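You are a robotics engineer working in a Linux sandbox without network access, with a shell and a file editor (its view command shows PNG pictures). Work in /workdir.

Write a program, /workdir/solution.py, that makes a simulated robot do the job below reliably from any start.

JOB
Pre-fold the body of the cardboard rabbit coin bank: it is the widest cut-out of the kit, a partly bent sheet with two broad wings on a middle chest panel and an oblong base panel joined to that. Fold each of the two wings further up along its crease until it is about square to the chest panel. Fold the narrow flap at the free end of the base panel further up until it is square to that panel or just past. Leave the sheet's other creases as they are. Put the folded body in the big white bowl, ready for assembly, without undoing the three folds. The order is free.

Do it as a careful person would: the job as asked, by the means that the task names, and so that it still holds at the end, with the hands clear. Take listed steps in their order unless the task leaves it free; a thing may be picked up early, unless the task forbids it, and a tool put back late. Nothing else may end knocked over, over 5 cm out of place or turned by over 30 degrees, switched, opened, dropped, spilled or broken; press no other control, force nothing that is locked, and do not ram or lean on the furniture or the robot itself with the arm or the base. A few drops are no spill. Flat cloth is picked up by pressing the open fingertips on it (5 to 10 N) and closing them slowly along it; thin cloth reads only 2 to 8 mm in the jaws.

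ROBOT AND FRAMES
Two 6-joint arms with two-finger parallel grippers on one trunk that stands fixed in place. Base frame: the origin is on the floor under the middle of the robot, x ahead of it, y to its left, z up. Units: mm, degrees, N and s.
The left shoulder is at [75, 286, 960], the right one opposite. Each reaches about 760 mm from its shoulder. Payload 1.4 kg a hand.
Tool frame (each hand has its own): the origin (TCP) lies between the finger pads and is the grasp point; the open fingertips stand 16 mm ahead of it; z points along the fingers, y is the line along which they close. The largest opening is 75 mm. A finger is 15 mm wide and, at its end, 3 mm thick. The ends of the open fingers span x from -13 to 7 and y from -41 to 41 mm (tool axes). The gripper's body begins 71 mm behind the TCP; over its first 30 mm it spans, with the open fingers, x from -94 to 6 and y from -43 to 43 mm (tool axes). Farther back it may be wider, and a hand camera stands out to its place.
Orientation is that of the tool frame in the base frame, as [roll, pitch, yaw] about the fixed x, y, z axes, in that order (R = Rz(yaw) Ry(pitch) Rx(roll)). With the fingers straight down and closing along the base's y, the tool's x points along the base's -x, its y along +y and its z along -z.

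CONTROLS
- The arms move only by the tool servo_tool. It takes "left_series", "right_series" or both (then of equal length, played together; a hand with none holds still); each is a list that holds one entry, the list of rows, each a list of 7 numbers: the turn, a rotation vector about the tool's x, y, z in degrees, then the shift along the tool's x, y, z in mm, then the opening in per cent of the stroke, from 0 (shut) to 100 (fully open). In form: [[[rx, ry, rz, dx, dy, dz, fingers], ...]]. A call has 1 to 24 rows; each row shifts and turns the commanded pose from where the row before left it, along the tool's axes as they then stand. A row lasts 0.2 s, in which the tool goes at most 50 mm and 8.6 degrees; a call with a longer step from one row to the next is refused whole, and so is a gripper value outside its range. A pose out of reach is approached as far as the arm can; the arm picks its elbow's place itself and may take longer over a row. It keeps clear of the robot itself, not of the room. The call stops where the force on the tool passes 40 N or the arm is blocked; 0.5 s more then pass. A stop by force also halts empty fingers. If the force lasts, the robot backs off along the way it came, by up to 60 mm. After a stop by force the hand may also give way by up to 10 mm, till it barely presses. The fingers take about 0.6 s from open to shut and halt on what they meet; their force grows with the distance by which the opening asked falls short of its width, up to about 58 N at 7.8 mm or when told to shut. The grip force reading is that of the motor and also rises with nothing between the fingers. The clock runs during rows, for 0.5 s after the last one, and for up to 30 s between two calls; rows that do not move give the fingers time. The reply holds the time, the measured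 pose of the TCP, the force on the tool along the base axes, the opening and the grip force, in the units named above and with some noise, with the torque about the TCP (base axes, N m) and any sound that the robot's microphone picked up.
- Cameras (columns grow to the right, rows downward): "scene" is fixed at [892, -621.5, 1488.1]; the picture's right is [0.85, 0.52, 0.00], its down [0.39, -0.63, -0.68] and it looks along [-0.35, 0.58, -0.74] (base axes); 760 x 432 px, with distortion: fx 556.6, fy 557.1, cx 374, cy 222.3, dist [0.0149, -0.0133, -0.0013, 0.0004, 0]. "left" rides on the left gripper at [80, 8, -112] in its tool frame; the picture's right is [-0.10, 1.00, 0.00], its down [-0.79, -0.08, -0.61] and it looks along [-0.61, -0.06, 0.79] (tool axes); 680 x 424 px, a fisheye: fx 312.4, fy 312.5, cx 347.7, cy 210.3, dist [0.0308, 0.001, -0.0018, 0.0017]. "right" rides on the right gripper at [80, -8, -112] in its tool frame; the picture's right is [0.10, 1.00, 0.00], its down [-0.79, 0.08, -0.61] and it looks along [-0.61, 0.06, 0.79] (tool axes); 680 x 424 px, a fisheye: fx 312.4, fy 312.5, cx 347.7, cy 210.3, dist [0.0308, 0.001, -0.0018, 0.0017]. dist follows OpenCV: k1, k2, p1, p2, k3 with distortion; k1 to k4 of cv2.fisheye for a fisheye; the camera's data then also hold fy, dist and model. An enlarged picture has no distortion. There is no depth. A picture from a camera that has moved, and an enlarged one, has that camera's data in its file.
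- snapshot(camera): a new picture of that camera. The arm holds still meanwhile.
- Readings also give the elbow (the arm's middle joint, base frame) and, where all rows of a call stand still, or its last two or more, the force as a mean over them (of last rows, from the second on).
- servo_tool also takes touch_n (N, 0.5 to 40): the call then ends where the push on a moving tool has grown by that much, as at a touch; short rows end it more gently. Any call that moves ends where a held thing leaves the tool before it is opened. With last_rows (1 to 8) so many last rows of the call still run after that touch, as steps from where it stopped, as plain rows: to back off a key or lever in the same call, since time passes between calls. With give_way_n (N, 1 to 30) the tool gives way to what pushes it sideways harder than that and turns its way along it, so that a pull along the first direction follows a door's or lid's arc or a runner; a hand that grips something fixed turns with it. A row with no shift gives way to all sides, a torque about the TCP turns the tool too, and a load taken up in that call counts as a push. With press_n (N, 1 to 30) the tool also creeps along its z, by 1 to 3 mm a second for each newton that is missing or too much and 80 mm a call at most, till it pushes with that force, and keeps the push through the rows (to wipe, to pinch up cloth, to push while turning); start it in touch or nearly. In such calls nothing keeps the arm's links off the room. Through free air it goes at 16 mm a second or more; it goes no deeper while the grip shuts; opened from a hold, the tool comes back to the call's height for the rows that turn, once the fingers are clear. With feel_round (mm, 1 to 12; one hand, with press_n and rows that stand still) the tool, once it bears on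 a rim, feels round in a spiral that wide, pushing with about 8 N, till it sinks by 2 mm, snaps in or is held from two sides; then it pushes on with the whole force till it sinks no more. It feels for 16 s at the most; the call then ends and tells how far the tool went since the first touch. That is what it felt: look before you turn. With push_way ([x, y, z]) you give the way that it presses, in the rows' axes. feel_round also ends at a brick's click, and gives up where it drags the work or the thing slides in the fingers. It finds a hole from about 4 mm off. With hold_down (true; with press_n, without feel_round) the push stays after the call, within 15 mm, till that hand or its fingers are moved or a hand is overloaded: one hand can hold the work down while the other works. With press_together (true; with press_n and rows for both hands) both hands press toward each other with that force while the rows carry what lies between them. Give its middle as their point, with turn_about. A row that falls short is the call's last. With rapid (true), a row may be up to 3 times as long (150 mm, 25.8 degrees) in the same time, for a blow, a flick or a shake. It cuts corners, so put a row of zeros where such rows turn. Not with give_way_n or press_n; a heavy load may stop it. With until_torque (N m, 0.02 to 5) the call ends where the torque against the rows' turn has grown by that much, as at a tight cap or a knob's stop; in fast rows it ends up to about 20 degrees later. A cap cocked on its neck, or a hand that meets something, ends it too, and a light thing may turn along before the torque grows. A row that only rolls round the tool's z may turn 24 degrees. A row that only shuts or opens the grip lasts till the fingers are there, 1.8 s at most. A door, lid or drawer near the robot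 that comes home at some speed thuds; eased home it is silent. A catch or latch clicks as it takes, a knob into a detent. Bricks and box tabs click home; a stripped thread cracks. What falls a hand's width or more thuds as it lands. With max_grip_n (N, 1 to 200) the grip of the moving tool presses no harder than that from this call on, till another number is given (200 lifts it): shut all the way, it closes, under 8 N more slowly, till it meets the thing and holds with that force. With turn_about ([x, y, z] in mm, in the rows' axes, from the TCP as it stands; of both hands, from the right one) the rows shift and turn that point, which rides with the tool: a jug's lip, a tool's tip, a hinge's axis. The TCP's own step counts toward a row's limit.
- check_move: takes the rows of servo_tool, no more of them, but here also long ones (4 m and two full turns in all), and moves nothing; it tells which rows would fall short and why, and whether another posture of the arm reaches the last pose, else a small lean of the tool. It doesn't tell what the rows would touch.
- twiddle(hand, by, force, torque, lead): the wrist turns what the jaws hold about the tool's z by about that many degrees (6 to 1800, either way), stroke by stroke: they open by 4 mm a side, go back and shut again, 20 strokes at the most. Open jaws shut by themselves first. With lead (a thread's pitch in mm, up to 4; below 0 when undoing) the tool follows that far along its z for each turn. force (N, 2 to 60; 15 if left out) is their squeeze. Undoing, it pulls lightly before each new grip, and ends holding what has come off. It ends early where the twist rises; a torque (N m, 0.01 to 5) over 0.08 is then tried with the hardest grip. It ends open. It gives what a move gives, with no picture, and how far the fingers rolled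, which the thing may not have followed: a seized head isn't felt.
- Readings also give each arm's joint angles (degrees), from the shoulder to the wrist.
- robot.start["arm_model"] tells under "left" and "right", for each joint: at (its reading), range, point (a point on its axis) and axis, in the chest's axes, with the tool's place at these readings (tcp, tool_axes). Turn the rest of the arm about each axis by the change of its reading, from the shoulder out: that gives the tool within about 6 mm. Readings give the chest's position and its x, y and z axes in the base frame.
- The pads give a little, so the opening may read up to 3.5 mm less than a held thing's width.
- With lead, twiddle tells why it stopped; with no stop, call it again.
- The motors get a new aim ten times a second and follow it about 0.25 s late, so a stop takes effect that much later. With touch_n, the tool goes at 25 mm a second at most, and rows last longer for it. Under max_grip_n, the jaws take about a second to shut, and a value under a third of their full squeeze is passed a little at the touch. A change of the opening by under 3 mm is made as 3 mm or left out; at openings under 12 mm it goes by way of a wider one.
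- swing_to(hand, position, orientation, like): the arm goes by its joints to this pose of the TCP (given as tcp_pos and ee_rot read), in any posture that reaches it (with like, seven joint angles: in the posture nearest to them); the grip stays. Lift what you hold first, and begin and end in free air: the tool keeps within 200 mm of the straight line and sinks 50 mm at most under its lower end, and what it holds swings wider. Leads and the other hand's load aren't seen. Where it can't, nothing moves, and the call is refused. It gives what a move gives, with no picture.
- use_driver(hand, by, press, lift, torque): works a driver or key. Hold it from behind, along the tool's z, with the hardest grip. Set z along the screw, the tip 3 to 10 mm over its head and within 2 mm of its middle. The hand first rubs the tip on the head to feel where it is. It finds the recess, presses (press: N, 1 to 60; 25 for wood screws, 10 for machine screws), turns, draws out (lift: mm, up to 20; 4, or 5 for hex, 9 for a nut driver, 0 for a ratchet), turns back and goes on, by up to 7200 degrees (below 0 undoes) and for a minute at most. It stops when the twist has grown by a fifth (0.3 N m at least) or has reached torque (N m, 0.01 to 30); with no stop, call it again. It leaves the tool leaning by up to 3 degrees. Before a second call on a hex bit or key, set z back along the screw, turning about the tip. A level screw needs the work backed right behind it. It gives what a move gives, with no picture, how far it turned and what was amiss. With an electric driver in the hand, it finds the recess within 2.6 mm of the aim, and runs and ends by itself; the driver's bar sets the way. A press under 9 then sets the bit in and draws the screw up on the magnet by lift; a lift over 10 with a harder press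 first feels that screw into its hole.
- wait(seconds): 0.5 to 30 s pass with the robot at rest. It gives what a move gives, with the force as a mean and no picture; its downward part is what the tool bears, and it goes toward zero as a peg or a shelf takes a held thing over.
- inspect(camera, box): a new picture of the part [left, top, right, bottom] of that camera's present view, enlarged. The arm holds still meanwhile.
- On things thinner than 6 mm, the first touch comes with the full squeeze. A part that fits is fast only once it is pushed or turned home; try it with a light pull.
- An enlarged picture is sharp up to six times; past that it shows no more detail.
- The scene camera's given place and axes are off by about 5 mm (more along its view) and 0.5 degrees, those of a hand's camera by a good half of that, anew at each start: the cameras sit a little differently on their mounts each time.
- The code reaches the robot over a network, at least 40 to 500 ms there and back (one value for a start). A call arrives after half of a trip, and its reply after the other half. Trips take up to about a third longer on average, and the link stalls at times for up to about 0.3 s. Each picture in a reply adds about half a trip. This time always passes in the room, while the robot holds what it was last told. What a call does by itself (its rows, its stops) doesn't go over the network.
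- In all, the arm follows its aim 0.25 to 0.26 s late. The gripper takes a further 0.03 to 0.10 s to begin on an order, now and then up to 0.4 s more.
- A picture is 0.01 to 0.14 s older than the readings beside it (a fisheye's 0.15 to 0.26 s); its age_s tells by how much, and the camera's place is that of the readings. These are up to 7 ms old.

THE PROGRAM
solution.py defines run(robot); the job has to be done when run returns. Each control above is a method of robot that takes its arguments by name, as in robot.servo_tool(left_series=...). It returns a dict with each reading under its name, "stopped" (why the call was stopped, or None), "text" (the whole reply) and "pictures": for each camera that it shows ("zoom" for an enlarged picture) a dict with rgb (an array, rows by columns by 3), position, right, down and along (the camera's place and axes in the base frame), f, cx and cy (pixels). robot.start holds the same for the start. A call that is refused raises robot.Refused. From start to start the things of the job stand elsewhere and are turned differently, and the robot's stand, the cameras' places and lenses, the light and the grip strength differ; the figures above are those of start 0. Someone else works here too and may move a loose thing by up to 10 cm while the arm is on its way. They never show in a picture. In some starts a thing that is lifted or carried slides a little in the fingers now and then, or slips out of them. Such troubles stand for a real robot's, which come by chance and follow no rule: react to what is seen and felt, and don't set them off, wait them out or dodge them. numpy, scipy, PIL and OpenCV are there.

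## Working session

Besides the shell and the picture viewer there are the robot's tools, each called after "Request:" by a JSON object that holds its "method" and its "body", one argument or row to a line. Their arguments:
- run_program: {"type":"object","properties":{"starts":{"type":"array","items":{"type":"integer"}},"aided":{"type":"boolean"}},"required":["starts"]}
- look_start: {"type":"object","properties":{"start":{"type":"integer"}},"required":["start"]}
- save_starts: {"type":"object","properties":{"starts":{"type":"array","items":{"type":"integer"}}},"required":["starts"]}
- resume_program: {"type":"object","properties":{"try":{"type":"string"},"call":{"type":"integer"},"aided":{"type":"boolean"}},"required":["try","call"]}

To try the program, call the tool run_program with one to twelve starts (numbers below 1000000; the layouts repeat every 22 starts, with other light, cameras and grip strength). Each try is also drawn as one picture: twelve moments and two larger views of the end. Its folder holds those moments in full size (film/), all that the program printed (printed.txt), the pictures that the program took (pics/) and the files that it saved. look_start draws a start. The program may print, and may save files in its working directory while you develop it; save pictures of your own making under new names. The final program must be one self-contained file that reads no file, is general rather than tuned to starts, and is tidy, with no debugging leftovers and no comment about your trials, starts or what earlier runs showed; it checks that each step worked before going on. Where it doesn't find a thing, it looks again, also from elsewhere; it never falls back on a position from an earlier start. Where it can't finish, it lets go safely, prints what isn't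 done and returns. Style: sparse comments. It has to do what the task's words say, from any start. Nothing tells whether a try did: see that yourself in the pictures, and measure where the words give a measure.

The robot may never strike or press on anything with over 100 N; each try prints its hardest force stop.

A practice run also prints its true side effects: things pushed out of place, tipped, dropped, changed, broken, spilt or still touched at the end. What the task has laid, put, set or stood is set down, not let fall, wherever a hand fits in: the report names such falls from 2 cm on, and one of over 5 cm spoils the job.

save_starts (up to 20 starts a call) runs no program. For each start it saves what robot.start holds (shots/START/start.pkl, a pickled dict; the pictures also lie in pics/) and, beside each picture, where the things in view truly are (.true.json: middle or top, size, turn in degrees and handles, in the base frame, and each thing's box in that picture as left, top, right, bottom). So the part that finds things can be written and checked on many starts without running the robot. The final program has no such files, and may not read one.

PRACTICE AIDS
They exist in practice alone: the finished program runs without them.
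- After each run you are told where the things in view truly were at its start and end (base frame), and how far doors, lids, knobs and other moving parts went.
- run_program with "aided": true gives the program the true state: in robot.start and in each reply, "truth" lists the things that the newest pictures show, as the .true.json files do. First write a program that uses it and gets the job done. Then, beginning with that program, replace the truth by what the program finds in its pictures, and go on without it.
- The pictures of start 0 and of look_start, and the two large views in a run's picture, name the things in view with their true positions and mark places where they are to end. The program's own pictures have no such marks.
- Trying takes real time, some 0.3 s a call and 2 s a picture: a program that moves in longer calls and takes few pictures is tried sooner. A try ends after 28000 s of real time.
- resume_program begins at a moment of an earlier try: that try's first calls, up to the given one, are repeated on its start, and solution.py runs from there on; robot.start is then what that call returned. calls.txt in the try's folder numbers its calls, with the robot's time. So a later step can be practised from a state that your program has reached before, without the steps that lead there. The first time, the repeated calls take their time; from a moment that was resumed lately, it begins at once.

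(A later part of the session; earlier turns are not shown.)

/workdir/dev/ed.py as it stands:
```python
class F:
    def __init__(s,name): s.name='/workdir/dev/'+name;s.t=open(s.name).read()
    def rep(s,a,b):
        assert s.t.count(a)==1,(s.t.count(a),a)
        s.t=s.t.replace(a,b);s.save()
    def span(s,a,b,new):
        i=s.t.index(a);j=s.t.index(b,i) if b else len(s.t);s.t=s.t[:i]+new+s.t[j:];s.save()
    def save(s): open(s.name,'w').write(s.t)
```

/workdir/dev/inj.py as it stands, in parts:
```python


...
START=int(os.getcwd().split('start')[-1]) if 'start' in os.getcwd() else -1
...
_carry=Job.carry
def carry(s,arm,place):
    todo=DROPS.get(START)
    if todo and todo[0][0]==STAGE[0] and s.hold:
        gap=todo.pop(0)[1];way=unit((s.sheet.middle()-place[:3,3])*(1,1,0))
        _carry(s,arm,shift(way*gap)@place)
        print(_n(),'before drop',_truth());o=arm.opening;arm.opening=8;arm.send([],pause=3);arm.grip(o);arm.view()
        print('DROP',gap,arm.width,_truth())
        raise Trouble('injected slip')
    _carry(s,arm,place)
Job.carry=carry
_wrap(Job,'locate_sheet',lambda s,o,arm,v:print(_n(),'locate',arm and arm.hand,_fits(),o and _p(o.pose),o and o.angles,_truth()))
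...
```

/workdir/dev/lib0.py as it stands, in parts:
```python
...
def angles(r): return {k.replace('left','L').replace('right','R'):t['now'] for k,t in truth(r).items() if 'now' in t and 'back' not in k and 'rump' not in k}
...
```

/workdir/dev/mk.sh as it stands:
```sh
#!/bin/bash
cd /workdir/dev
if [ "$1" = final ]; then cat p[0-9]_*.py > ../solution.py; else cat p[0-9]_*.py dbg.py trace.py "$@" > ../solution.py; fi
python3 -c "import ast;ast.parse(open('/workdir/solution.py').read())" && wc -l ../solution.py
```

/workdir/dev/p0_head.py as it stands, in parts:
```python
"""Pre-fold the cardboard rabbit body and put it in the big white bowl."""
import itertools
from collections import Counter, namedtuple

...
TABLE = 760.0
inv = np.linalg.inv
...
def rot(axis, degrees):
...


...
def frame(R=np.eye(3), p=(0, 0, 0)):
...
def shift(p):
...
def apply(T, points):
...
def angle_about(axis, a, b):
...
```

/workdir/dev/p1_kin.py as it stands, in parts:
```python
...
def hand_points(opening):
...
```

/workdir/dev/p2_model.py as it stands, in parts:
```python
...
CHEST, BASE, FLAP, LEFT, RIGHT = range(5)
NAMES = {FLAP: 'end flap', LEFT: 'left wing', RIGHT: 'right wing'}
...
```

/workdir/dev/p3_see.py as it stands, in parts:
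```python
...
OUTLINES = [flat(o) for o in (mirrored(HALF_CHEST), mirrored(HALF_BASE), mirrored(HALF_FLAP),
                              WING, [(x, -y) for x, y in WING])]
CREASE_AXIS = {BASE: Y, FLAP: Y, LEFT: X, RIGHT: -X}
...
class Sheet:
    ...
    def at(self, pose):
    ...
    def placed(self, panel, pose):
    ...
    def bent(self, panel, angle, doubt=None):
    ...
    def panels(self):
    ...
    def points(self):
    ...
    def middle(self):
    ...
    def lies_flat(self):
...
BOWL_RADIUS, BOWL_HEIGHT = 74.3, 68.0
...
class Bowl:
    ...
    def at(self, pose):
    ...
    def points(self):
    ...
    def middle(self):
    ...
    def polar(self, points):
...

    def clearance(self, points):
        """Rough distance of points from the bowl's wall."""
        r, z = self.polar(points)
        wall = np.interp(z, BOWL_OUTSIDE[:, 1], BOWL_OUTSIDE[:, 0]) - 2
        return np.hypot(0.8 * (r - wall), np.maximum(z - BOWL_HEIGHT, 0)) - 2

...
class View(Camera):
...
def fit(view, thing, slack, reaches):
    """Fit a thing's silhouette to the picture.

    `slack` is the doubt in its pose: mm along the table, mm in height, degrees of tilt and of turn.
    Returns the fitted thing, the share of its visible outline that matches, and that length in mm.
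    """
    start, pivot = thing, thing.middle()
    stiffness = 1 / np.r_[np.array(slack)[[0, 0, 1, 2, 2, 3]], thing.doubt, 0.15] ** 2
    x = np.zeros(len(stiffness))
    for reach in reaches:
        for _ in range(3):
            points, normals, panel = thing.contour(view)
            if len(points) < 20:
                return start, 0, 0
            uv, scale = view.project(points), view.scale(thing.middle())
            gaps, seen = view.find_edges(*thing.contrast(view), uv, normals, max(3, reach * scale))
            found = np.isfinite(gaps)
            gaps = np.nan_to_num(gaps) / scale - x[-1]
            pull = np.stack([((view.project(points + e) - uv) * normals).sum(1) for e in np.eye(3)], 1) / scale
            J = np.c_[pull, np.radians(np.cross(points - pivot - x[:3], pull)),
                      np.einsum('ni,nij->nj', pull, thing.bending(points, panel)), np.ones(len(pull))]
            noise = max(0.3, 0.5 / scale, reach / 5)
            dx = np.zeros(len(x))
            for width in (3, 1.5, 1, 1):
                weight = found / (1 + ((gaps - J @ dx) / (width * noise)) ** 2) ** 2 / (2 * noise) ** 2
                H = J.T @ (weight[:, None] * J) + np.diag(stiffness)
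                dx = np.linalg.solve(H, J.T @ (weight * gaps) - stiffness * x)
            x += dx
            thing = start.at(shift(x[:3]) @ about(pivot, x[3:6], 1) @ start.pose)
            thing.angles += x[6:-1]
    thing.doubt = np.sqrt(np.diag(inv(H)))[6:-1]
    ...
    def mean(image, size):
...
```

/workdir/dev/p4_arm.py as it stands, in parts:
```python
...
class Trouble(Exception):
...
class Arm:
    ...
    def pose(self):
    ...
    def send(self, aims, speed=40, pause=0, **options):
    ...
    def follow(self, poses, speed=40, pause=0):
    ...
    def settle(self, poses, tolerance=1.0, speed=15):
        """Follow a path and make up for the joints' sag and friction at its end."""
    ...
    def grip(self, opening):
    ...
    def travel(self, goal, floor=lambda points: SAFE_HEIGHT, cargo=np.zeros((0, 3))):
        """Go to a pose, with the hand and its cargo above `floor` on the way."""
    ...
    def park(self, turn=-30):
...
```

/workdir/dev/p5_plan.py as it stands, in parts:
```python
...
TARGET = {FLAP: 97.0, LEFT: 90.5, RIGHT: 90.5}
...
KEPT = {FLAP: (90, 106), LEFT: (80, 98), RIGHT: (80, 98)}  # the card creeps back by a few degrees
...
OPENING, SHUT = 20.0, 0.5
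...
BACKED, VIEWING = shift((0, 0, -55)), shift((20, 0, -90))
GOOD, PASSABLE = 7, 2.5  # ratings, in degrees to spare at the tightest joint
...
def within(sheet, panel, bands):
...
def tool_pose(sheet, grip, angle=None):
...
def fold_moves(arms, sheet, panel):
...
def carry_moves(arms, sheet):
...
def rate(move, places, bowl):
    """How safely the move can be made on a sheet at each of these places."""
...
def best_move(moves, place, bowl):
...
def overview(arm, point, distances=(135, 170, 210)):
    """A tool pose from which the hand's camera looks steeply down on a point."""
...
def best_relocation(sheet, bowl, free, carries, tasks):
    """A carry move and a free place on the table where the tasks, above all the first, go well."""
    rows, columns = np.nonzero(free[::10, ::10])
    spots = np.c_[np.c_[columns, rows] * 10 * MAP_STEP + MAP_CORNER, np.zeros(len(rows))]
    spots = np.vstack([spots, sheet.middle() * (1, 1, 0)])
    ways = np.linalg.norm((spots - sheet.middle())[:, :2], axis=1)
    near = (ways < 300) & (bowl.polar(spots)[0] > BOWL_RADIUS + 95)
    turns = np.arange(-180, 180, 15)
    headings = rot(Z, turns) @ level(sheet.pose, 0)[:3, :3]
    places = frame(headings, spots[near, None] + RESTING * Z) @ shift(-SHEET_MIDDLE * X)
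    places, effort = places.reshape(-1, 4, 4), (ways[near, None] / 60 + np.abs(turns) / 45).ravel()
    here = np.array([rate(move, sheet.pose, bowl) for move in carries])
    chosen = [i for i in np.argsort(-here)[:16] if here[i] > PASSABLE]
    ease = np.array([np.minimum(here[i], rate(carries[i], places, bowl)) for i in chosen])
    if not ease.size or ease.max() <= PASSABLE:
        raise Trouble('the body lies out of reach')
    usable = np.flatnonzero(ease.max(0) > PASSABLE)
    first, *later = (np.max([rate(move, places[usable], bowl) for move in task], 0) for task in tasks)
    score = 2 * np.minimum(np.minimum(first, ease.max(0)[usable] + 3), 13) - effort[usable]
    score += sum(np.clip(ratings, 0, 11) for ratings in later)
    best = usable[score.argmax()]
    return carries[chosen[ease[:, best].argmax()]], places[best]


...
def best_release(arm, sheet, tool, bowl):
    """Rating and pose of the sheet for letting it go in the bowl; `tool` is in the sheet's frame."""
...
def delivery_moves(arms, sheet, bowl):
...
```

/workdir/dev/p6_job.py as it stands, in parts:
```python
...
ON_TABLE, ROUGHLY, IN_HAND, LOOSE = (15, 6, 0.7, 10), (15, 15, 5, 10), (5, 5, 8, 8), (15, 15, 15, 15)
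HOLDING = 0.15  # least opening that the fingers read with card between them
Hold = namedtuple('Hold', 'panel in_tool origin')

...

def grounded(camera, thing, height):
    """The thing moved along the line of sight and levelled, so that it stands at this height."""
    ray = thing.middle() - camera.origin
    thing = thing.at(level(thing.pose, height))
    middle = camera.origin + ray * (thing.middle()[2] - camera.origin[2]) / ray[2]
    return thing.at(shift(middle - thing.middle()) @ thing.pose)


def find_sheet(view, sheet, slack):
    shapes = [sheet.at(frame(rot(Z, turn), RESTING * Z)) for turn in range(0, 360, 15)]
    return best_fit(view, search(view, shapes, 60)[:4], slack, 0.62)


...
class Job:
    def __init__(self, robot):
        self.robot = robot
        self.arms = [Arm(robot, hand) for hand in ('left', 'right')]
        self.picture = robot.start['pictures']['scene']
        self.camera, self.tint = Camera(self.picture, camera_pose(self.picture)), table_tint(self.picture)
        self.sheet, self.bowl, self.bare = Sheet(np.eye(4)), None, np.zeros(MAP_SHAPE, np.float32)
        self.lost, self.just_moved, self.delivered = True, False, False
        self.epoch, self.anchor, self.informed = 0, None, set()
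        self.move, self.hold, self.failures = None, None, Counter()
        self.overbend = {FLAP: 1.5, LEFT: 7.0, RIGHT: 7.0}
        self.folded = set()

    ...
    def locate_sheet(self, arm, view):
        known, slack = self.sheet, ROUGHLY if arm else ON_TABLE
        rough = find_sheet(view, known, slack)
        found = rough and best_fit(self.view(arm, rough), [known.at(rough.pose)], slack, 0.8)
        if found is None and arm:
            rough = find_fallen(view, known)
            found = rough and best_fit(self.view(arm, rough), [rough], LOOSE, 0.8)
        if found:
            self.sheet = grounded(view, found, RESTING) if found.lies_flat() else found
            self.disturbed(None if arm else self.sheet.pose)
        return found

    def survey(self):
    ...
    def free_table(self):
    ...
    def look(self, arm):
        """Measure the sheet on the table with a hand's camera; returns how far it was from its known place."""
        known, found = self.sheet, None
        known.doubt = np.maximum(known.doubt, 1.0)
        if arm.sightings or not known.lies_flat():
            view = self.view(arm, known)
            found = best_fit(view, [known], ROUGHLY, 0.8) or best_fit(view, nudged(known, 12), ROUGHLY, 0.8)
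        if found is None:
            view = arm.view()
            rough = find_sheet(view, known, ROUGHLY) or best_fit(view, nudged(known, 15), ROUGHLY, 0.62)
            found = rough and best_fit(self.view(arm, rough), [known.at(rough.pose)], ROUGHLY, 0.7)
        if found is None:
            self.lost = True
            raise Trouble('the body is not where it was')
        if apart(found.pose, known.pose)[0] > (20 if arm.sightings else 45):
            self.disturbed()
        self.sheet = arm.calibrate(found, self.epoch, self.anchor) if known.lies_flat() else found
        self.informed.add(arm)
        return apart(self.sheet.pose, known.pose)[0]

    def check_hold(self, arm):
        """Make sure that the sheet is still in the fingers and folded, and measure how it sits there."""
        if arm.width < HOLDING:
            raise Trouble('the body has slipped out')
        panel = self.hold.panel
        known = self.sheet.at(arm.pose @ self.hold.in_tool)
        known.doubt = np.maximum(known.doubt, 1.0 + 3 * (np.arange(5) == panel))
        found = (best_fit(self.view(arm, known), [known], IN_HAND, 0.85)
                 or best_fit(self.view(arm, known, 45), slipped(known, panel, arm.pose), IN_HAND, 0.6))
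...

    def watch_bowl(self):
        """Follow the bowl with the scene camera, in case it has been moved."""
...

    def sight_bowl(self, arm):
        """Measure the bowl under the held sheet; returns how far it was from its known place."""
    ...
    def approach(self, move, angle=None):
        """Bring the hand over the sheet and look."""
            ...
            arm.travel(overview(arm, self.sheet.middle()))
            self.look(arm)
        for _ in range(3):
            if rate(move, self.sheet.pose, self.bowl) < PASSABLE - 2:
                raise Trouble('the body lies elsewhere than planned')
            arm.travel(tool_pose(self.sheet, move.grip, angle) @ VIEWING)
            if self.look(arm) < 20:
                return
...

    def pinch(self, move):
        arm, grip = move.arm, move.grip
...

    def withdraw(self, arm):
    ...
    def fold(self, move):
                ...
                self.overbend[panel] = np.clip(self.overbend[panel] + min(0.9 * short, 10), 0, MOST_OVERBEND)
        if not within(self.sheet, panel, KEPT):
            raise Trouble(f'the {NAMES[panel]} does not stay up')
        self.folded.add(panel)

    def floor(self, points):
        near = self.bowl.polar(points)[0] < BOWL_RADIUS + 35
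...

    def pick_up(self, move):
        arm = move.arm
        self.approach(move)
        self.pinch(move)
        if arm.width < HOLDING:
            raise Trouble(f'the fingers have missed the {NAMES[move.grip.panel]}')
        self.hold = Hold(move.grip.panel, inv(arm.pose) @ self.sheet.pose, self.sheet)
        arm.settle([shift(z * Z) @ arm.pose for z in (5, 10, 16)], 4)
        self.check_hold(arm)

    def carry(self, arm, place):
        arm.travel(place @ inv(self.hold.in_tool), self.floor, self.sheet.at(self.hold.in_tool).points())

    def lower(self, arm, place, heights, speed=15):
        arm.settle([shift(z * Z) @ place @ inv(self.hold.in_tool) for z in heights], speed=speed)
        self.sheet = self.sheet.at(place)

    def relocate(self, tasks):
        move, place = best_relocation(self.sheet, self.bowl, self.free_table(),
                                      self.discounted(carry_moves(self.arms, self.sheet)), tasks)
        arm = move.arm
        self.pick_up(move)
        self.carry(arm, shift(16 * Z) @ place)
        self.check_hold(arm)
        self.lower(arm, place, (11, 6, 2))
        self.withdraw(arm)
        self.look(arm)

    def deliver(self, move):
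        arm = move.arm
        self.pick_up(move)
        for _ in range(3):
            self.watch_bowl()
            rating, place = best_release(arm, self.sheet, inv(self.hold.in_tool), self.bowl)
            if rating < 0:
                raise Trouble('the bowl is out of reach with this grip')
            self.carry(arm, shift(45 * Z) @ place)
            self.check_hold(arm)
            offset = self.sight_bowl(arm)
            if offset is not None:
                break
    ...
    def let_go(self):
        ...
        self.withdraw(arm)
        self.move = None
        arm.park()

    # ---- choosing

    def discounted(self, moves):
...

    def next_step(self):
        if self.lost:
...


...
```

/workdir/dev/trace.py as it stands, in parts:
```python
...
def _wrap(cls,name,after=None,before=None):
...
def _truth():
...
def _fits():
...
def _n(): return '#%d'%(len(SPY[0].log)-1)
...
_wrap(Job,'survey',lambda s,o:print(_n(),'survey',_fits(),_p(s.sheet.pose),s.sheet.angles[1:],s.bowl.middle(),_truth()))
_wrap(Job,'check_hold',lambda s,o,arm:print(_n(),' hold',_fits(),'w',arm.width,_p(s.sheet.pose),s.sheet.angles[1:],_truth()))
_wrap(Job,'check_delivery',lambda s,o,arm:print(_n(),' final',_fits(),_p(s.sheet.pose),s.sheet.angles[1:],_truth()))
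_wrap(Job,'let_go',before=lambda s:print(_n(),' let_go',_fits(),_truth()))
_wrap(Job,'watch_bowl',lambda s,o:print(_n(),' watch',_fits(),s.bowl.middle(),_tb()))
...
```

```bash
cd /workdir; f=runs/018_start202/trace.txt; n=$(grep -n 'before drop' $f | head -1 | cut -d: -f1); tail -n +$n $f | sed -E 's/ \+- \[[^]]*\]//; s/ b \[[^]]*\]//; s/  +/ /g; s/\[ /[/g' | grep -v watch | cut -c1-235 | grep -E 'DROP|locate|PICK|pinched|hold|release|final|let_go|body|flap -?[0-9][0-9]' | head -60
```

```text
DROP 140 0.0 | true [449. -42. 1.] [-0. 0. -1.1] F96.7 L89.7 R88.3 C4.0 
#125 let_go | true [449. -42. 1.] [-0. 0. -1.1] F96.7 L89.7 R88.3 C4.0 
#132 locate None 1.00/458 (7 best 1.00/534) 1.00/534 [438.8 -42.7 -9.4] [-0. -0.2 -1. ] [0. 4.7 98. 91.5 87.9] | true [449. -42. 1.] [-0. 0. -1.1] F96.7 L89.7 R88.3 C4.0 
#132 PICK_UP t 217.8 right left wing lean -55 flip -1 rating 12.1 [1.4 5.6 7.4]
#147 pinched w 0.8 miss [0.4 -0.6 0.7] | true [450. -43. 1.] [-0. -0. 0.] F96.7 L90.1 R88.0 C4.3 
#149 hold 0.94/376 w 0.8 [446.1 -45.7 17. ] [0.4 -0.3 0.2] [4.8 97.6 89.9 87.3] | true [450. -43. 16.] [0.6 -0. -0. ] F96.7 L89.8 R87.9 C4.4 
DROP 110 0.0 | true [470. -59. 26.] [-2.5 -42.5 -4.7] F96.6 L89.1 R87.7 C13.2 
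#154 let_go | true [470. -59. 26.] [-2.5 -42.5 -4.7] F96.6 L89.1 R87.7 C13.2 
#160 locate None 1.00/458 (6 best 1.00/458) 0.20/120 None None | true [470. -59. 26.] [-2.5 -42.5 -4.7] F96.6 L89.1 R87.7 C13.2 
#161 locate None 0.33/188 (4 best 0.33/188) 0.22/130 None None | true [470. -59. 26.] [-2.5 -42.5 -4.7] F96.6 L89.1 R87.7 C13.2 
#165 locate right 0.53/398 (35 best 0.95/414) 0.95/414 [464.1 -59.6 27.3] [-1.6 -42.3 -4.2] [0. 9.2 99. 88.6 90.3] | true [470. -59. 26.] [-2.5 -42.5 -4.7] F96.6 L89.1 R87.7 C13.2 
#165 PICK_UP t 274.1 right left wing lean -15 flip -1 rating 9.9 [1.4 5.6 7.4]
#178 pinched w 0.8 miss [-2.6 -0.4 -0.4] | true [470. -59. 24.] [-7.3 -42.3 -6. ] F96.6 L93.7 R87.4 C19.4 
#180 hold 1.00/412 w 0.8 [467.6 -61.2 38.1] [-4.8 -43.8 -4.9] [15.3 99.2 91.1 86.9] | true [472. -60. 37.] [-5. -45.6 -4.3] F96.6 L90.5 R87.3 C16.4 
#182 hold 1.00/432 w 0.8 [409.8 -48.1 14. ] [1. -1.6 -3.8] [16. 99.2 90. 86.6] | true [414. -46. 15.] [1.1 -2.2 -4. ] F96.5 L89.5 R87.0 C15.7 
#189 PICK_UP t 328.2 right left wing lean -30 flip -1 rating 15.5 [1.4 5.6 7.4]
#200 pinched w 0.8 miss [0. 0.9 0.9] | true [409. -49. 1.] [-0. 0. -5.1] F96.5 L89.7 R86.6 C13.0 
#202 hold 0.99/494 w 0.8 [404.4 -49.9 16.2] [0.4 -0.1 -4.8] [13.4 99. 89.5 86.1] | true [409. -49. 16.] [0.6 -0. -5.1] F96.5 L89.4 R86.5 C13.0 
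DROP 50 0.8 | true [528. -82. 68.] [4.2 9.8 19.2] F96.4 L86.5 R86.9 C10.7 [right floor flap -0.3]
#207 let_go | true [528. -82. 68.] [4.2 9.8 19.2] F96.4 L86.5 R86.9 C10.7 [right floor flap -0.3]
#223 locate None 1.00/460 (7 best 1.00/460) 0.80/440 None None | true [402. -62. 1.] [-0. 0. -0.6] F96.2 L87.4 R82.4 C10.2 [left floor flap 23.6] [left top flap 2.6] [left neck tab 44.3] [right floor flap -40.2] [right neck tab -24.3]
#225 locate None 0.80/460 (5 best 0.81/518) 0.80/440 None None | true [402. -62. 1.] [-0. 0. -0.6] F96.2 L87.4 R82.4 C10.2 [left floor flap 23.6] [left top flap 2.6] [left neck tab 44.3] [right floor flap -40.2] [right neck tab -24.3]
#230 locate right 0.83/488 (36 best 0.85/502) 0.83/462 [395.8 -62.6 -1.4] [1.6 -0.5 -0.4] [0. 10.1 94.9 85.6 83.5] | true [402. -62. 1.] [-0. 0. -0.6] F96.2 L87.4 R82.4 C10.2 [left top flap 2.6] [right floor flap -40.2] [left floor fla
#230 survey [395.9 -63.1 0.9] [0. 0. -0.4] [10.1 94.9 85.6 83.5] [574.6 -95.4 828. ] | true [402. -62. 1.] [-0. 0. -0.6] F96.2 L87.4 R82.4 C10.2 [left top flap 2.6] [right floor flap -40.2] [left floor flap 23.6] [right neck tab -24.3]
#230 PICK_UP t 386.3 right right wing lean -30 flip 1 rating 15.2 [1.4 5.6 7.4]
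#232 look 0.82/488 d2.1 [394.2 -62.6 -0.4] [1.2 0.2 -0.3] [10.1 94.1 86.2 83.4] | true [402. -62. 1.] [-0. 0. -0.6] F96.2 L87.4 R82.4 C10.2 [right floor flap -40.2] [left top flap 2.6] [right neck tab -24.3] [left floor flap 23.6] [lef
the body is not where it was
#236 let_go 0.78/406 (15 best 0.78/406) 0.69/382 | true [402. -62. 1.] [-0. 0. -0.6] F96.2 L87.4 R82.4 C10.2 [right floor flap -40.2] [left floor flap 23.6] [left top flap 2.6]
#243 locate None 1.00/458 (7 best 1.00/458) 0.80/442 [393.6 -60.7 -6. ] [0.3 -0.1 -0.4] [0. 10.1 94.9 86.1 82.9] | true [402. -62. 1.] [-0. 0. -0.6] F96.2 L87.4 R82.4 C10.2 [right floor flap -40.2] [left floor flap 23.6] [left top flap
#243 survey [397.9 -57.9 0.8] [0. 0. -0.4] [10.1 94.9 86.1 82.9] [574.6 -95.4 828. ] | true [402. -62. 1.] [-0. 0. -0.6] F96.2 L87.4 R82.4 C10.2 [right floor flap -40.2] [left floor flap 23.6] [left top flap 2.6]
#243 PICK_UP t 422.7 right left wing lean -30 flip -1 rating 13.9 [1.4 5.6 7.4]
#246 look 0.81/468 d5.9 [394.2 -62.4 -0.4] [0.8 0.3 -0.3] [10.1 94.7 86.5 82.9] | true [402. -62. 1.] [-0. 0. -0.6] F96.2 L87.4 R82.4 C10.2 [left top flap 2.6] [right floor flap -40.2] [left floor flap 23.6] [right neck tab -24.3] [lef
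#248 look 0.90/450 d2.4 [396.5 -62.4 0.2] [-0.1 0.1 -0.1] [10.2 94.7 87.3 82.5] | true [402. -62. 1.] [-0. 0. -0.6] F96.2 L87.4 R82.4 C10.2 [left floor flap 23.6] [left top flap 2.6] [right floor flap -40.2]
#252 look 0.91/552 d1.4 [396.7 -61.5 1.2] [0. -0. -0.1] [10.4 94.7 87.4 82.3] | true [402. -62. 1.] [-0. 0. -0.6] F96.2 L87.4 R82.4 C10.2 [left floor flap 23.6] [left top flap 2.6] [right floor flap -40.2] [left neck tab 44.3]
#257 look 0.92/542 d2.4 [397.2 -63.6 0.1] [-0.2 -0.2 -0.5] [10.8 94.8 87.4 82.1] | true [402. -62. 1.] [-0. 0. -0.6] F96.2 L87.4 R82.4 C10.2 [left top flap 2.6] [left floor flap 23.6] [left neck tab 44.3] [right neck tab -24.3]
#260 pinched w 0.8 miss [1.2 -0.2 -0.5] | true [402. -62. 1.] [-0.6 0. -0. ] F96.2 L87.7 R82.8 C10.3 [left floor flap 22.6] [left neck tab 43.8] [right neck tab -24.3]
#262 hold 0.95/476 w 0.8 [397.7 -62.6 19. ] [-0.1 0.5 0.5] [10.6 94.8 87.9 82.1] | true [402. -61. 19.] [-0. 1.1 0. ] F96.2 L87.7 R83.0 C10.4 [left floor flap 22.2] [left neck tab 43.5] [right neck tab -24.3]
#265 hold 0.96/470 w 0.8 [571.9 -102.3 89. ] [0.1 0.1 70.1] [10.6 94.9 88. 82.6] | true [576. -102. 91.] [-0.7 1. 70.1] F96.2 L87.7 R83.6 C10.7 [left floor flap 21.2] [left neck tab 43.1] [right neck tab -24.3]
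#270 hold 0.91/450 w 0.8 [572.4 -108.2 71.8] [0.1 -0.2 70.2] [10.6 94.9 87.9 82.9] | true [576. -108. 72.] [-0. -0. 70.1] F96.1 L87.6 R84.0 C10.9 [left floor flap 20.8] [left neck tab 43.0] [right neck tab -24.3]
#273 release | true [574. -109. 46.] [0.5 0.3 70.1] F96.1 L87.5 R84.3 C16.5 [left floor flap 20.5] [left neck tab 43.0] [right neck tab -24.3]
#278 final 0.77/338 (9 best 0.77/340) 0.76/334 [569.8 -106.2 31.6] [0.6 3.8 70.6] [19.4 95. 87.7 83.2] | true [575. -109. 33.] [0.5 4.7 70.2] F96.1 L87.6 R84.4 C19.4 [left floor flap 20.5] [left neck tab 43.0] [right floor flap -36.8]
END #278 t 478.9 cpu 67 | true [575. -109. 33.] [0.5 4.7 70.2] F96.1 L87.6 R84.4 C19.4 [left floor flap 20.5] [left neck tab 43.0] [right floor flap -36.8]
```

```bash
cd /workdir/dev; python3 - <<'E'
from ed import F
f=F('p6_job.py')
f.span("Hold = namedtuple","def grounded",'''Hold = namedtuple('Hold', 'panel in_tool grasp lowest')


def best_fit(view, guesses, slack, least, reaches=(10, 5, 2.5)):
    """The fit with the best share of matching outline, if at least `least`; the first guess is favoured."""
    fits = [fit(view, guess, slack, reaches) for guess in guesses]
    fits = [(share + 0.04 * (i == 0), thing) for i, (thing, share, length) in enumerate(fits)
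            if share >= least and length >= 130]
    return max(fits, key=lambda f: f[0], default=(0, None))[1]


def nudged(thing, step):
    return [thing.at(shift((x, y, 0)) @ thing.pose) for x, y in itertools.product((0, -step, step), repeat=2)]


def measure(view, known, slack):
    """Fit the sheet, trying other places and crease angles unless the known ones match well."""
    found = best_fit(view, [known], slack, 0.93)
    if found is None and (rough := best_fit(view, nudged(known, 12), slack, 0.5)):
        known = known.at(rough.pose)
        refolded = [known.bent(panel, angle, 10) for panel in TARGET for angle in (45, 65, 85, 105)]
        found = best_fit(view, [known, *refolded], slack, 0.72)
    return found


def slipped(sheet, panel, tool):
    """Ways in which a sheet held by this panel may have shifted or sagged."""
    wing = sheet.panels()[panel]
    for sag, turn, slide in itertools.product((0, 20, 40), (0, -18, 18, -36, 36), (0, 12, 24)):
        yield sheet.bent(panel, sheet.angles[panel] - sag).placed(
            panel, tool @ frame(rot(Y, turn), slide * Z) @ inv(tool) @ wing)


''')
f.rep("[:4], slack, 0.62)","[:4], slack, 0.55)")
f.rep("self.lost, self.just_moved, self.delivered = True, False, False","self.lost, self.just_moved = True, False")
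f.rep("best_fit(self.view(arm, rough), [known.at(rough.pose)], slack, 0.8)","measure(self.view(arm, rough), known.at(rough.pose), slack)")
f.rep("best_fit(self.view(arm, rough), [rough], LOOSE, 0.8)","measure(self.view(arm, rough), known.at(rough.pose), LOOSE)")
f.span("        if arm.sightings or not known","        if found is None:\n            self.lost",'''        if arm.sightings or not known.lies_flat():
            found = measure(self.view(arm, known), known, ROUGHLY)
        if found is None and known.lies_flat():
            view = arm.view()
            rough = find_sheet(view, known, ROUGHLY) or best_fit(view, nudged(known, 15), ROUGHLY, 0.55)
            found = rough and measure(self.view(arm, rough), known.at(rough.pose), ROUGHLY)
''')
f.span("    def check_hold","    def watch_bowl",'''    def see_hold(self, arm):
        """Measure how the sheet sits in the fingers; returns whether it was seen there."""
        panel = self.hold.panel
        self.sheet = known = self.sheet.at(arm.pose @ self.hold.in_tool)
        known.doubt = np.maximum(known.doubt, 1.0 + 3 * (np.arange(5) == panel))
        view = self.view(arm, known, 30)
        found = (best_fit(view, [known], IN_HAND, 0.88)
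                 or best_fit(view, slipped(known, panel, arm.pose), IN_HAND, 0.7))
        if found is None:
            return False
        wing = found.panels()[panel][:3, :3]
        clamped = arm.pose[:3, 1] * np.sign(arm.pose[:3, 1] @ wing[:, 2])
        found.angles[panel] += angle_about(wing @ CREASE_AXIS[panel], wing[:, 2], clamped)
        self.sheet, self.hold = found, self.hold._replace(in_tool=inv(arm.pose) @ found.pose)
        return True

    def check_hold(self, arm):
        if arm.width < HOLDING or not self.see_hold(arm):
            raise Trouble('the body has slipped')
        if not all(within(self.sheet, panel, KEPT) for panel in self.folded):
            raise Trouble('a fold has opened on the way')

''')
f.span("        for _ in range(3):\n            if rate(move","    def pinch",'''        for _ in range(3):
            self.check_reach(move)
            arm.travel(tool_pose(self.sheet, move.grip, angle) @ VIEWING)
            if self.look(arm) < 20:
                break
        self.watch_bowl()
        self.check_reach(move)

    def check_reach(self, move):
        if rate(move, self.sheet.pose, self.bowl) + move.cost < 0.5:
            raise Trouble('the body or the bowl lies elsewhere than planned')

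''')
f.rep('''            self.look(arm)
            short =''','''            self.look(arm)
            if self.sheet.doubt[panel] > 3:
                arm.travel(overview(arm, self.sheet.middle()))
                self.look(arm)
                arm.travel(lookout)
            short =''')
f.rep("        if not within(self.sheet, panel, KEPT):\n            raise","        if not within(self.sheet, panel, KEPT) or self.sheet.doubt[panel] > 5:\n            raise")
f.span("    def floor(self","    # ---- choosing",'''    def pick_up(self, move):
        arm = move.arm
        self.approach(move)
        self.pinch(move)
        if arm.width < HOLDING:
            raise Trouble(f'the fingers have missed the {NAMES[move.grip.panel]}')
        self.hold = Hold(move.grip.panel, inv(arm.pose) @ self.sheet.pose, arm.pose, self.sheet.points()[:, 2].min())
        arm.settle([shift(z * Z) @ arm.pose for z in (5, 10, 16)], 4)
        self.check_hold(arm)

    def carry(self, arm, place, least=15):
        """Take the held sheet to a place, at least so high over the table, and over the bowl."""
        def floor(points):
            near = self.bowl.polar(points)[0] < BOWL_RADIUS + 35
            return TABLE + np.maximum(least, (BOWL_HEIGHT + 25) * near)

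        arm.travel(place @ inv(self.hold.in_tool), floor, self.sheet.at(self.hold.in_tool).points())

    def lower(self, arm, place, heights, speed=15):
        arm.settle([shift(z * Z) @ place @ inv(self.hold.in_tool) for z in heights], speed=speed)
        self.sheet = self.sheet.at(place)

    def relocate(self, tasks):
        move, place = best_relocation(self.sheet, self.bowl, self.free_table(),
                                      self.discounted(carry_moves(self.arms, self.sheet)), tasks)
        arm = move.arm
        self.pick_up(move)
        self.carry(arm, shift(16 * Z) @ place)
        self.check_hold(arm)
        self.lower(arm, place, (11, 6, 2))
        self.withdraw(arm)
        self.look(arm)

    def hover(self, arm):
        """Bring the held sheet over the bowl; returns its place in the bowl, and the height above that."""
        for extra in (0, 30, 60, 0):
            self.watch_bowl()
            rating, place = best_release(arm, self.sheet, inv(self.hold.in_tool), self.bowl)
            if rating < -2:
                raise Trouble('the bowl is out of reach with this grip')
            lowest = apply(place @ inv(self.hold.in_tool), hand_points(SHUT))[:, 2].min()
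            height = max(50, TABLE + BOWL_HEIGHT + 15 - lowest) + extra
            self.carry(arm, shift(height * Z) @ place, BOWL_HEIGHT + 20)
            self.check_hold(arm)
            offset = self.sight_bowl(arm)
            if offset is not None:
                return shift(offset) @ place, height
        raise Trouble('the bowl is not in sight')

    def deliver(self, move):
        arm = move.arm
        self.pick_up(move)
        place, height = self.hover(arm)
        self.lower(arm, place, np.linspace(height, 25, 4))
        self.check_hold(arm)
        self.lower(arm, place, (25, 16, 8, 0), 10)
        self.hold, self.lost = None, True
        arm.grip(OPENING + 6)
        arm.follow([shift(z * Z) @ arm.pose for z in (10, 20, 35, 55)], 15, pause=2)
        self.check_delivery(arm)

    def check_delivery(self, arm):
        known = self.sheet.at(shift(-12 * Z) @ self.sheet.pose)
        known.doubt = np.maximum(known.doubt, (1, 5, 2, 2, 2))
        found = measure(self.view(arm, known, 30), known, LOOSE)
        if found:
            self.sheet, self.lost = found, False
        self.move = None
        arm.park()

    def put_back(self, arm):
        """Return the held sheet to where it was picked up, however it now sits in the fingers."""
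        unseen = 0 if self.see_hold(arm) else 30
        sheet = self.sheet.at(self.hold.grasp @ self.hold.in_tool)
        rise = max(0, self.hold.lowest - sheet.points()[:, 2].min()) + unseen
        self.carry(arm, shift((rise + 16) * Z) @ sheet.pose, 15 + 4 * unseen)
        self.lower(arm, shift(rise * Z) @ sheet.pose, (11, 6, 2))

    def let_go(self):
        """After a trouble: put back what is held, and take the hand away."""
        if self.move is None:
            return
        arm = self.move.arm
        if self.hold:
            if arm.width >= HOLDING:
                with contextlib.suppress(Trouble, self.robot.Refused):
                    self.put_back(arm)
            self.lost, self.sheet = True, self.sheet.at(arm.pose @ self.hold.in_tool)
            self.sheet.doubt = np.maximum(self.sheet.doubt, 5)
        self.withdraw(arm)
        self.move = None
        arm.park()

''')
f.span("    def next_step",None,'''    def left_to_do(self):
        jobs = [f'fold the {NAMES[panel]}' for panel in TARGET
                if panel not in self.folded or not within(self.sheet, panel, KEPT)]
        if self.lost or self.hold or not self.bowl.contains(self.sheet):
            jobs.append('put the body in the bowl')
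        return jobs

    def next_step(self):
        self.move = None
        if self.lost:
            self.survey()
            return
        self.folded = {panel for panel in self.folded if within(self.sheet, panel, KEPT)}
        unfolded = [panel for panel in TARGET if panel not in self.folded]
        tasks, sheet = [], self.sheet
        for panel in unfolded:
            tasks.append(self.discounted(fold_moves(self.arms, sheet, panel)))
            sheet = sheet.bent(panel, TARGET[panel])
        tasks.append(self.discounted(delivery_moves(self.arms, sheet, self.bowl)))
        rating, move = best_move(tasks[0], self.sheet.pose, self.bowl)
        self.just_moved = rating < (PASSABLE if self.just_moved else GOOD) or not self.sheet.lies_flat()
        if self.just_moved:
            self.relocate([task for task in tasks if task])
        elif unfolded:
            self.fold(move)
        else:
            self.deliver(move)

    def recover(self):
        if self.move:
            self.failures[kind(self.move)] += 1
        else:
            self.lost = True
        for _ in range(2):
            with contextlib.suppress(Trouble, self.robot.Refused):
                self.let_go()


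def kind(move):
    return move.arm.hand, move.grip.panel, move.grip.lean, move.grip.flip


def run(robot):
    job, troubles = Job(robot), []
    for _ in range(40):
        if not job.left_to_do() or len(troubles) > 7:
            break
        try:
            job.next_step()
        except (Trouble, robot.Refused) as trouble:
            troubles.append(trouble)
            job.recover()
    if job.left_to_do():
        print('Not done:', ', '.join(job.left_to_do()), *(f'({trouble})' for trouble in troubles[-1:]))
        job.recover()
    else:
        print('The body is folded and lies in the bowl.')
    for arm in job.arms:
        with contextlib.suppress(Trouble, robot.Refused):
            arm.park()
''')
f.rep('''        self.move = None
        if self.lost:
            self.survey()
            return
''','''        self.move = None
        if self.lost:
            self.survey()
            return
''')
F('p0_head.py').rep("import itertools\n","import contextlib\nimport itertools\n")
f=F('p3_see.py')
f.rep('''    def clearance(self, points):''','''    def contains(self, sheet):
        r, z = self.polar(np.array([sheet.middle(), apply(sheet.panels()[BASE], OUTLINES[BASE]).mean(0)]))
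        return r.max() < BOWL_RADIUS - 5 and z.max() < BOWL_HEIGHT

    def clearance(self, points):''')
f=F('p5_plan.py')
f.span("    chosen = [i for i in np.argsort(-here)","    first, *later",'''    chosen = [i for i in np.argsort(-here)[:16] if here[i] + carries[i].cost > 1]
    ease = np.array([np.minimum(here[i], rate(carries[i], places, bowl)) for i in chosen])
    if not ease.size or ease.max() < -2:
        raise Trouble('the body lies out of reach')
    usable = np.flatnonzero(ease.max(0) > min(PASSABLE, ease.max() - 1))
''')
f.rep("near = (ways < 300)","near = (ways < 350)")
f=F('trace.py')
f.rep("_wrap(Job,'let_go',before=lambda s:print(_n(),' let_go',_fits(),_truth()))","_wrap(Job,'recover',before=lambda s:print('TROUBLE',_n(),__import__('sys').exc_info()[1],_fits()))")
f.rep("_wrap(Job,'check_hold',","_wrap(Job,'see_hold',")
f=F('inj.py')
f.rep("def carry(s,arm,place):","def carry(s,arm,place,*a):")
f.rep("_carry(s,arm,shift(way*gap)@place)","_carry(s,arm,shift(way*gap)@place,*a)")
f.rep("    _carry(s,arm,place)\n","    _carry(s,arm,place,*a)\n")
f.rep("arm.opening=8;arm.send([],pause=3)","arm.opening=8;arm.send([],pause=5)")
f.span("DROPS=",None,'''DROPS={202:[('deliver',50),('deliver',62),('deliver',90)],205:[('relocate',40),('deliver',-60)],206:[('deliver',20)]}
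# wrong beliefs, as after a thing has been moved: (method, nth call, what, shift)
MOVES={207:[('approach',1,'sheet',(60,70,0)),('approach',3,'sheet',(-70,40,0)),('hover',1,'bowl',(-30,80,0))],206:[('approach',2,'sheet',(30,-20,0)),('approach',4,'sheet',(0,-95,0))]}
CNT=Counter();_watch=Job.watch_bowl;BLIND=[0]
def watch(s):
    if BLIND[0]: BLIND[0]-=1
    else: _watch(s)
Job.watch_bowl=watch
def _moved(name):
    def before(s,*a):
        CNT[name]+=1
        for m,n,what,d in MOVES.get(START,[]):
            if (m,n)==(name,CNT[name]):
                t=getattr(s,what);setattr(s,what,t.at(shift(d)@t.pose));print('MOVED',what,d)
                if what=='bowl': BLIND[0]=1
    _wrap(Job,name,before=before)
_moved('approach');_moved('hover')
''')
E
./mk.sh inj.py
```

```text
1502 ../solution.py
```

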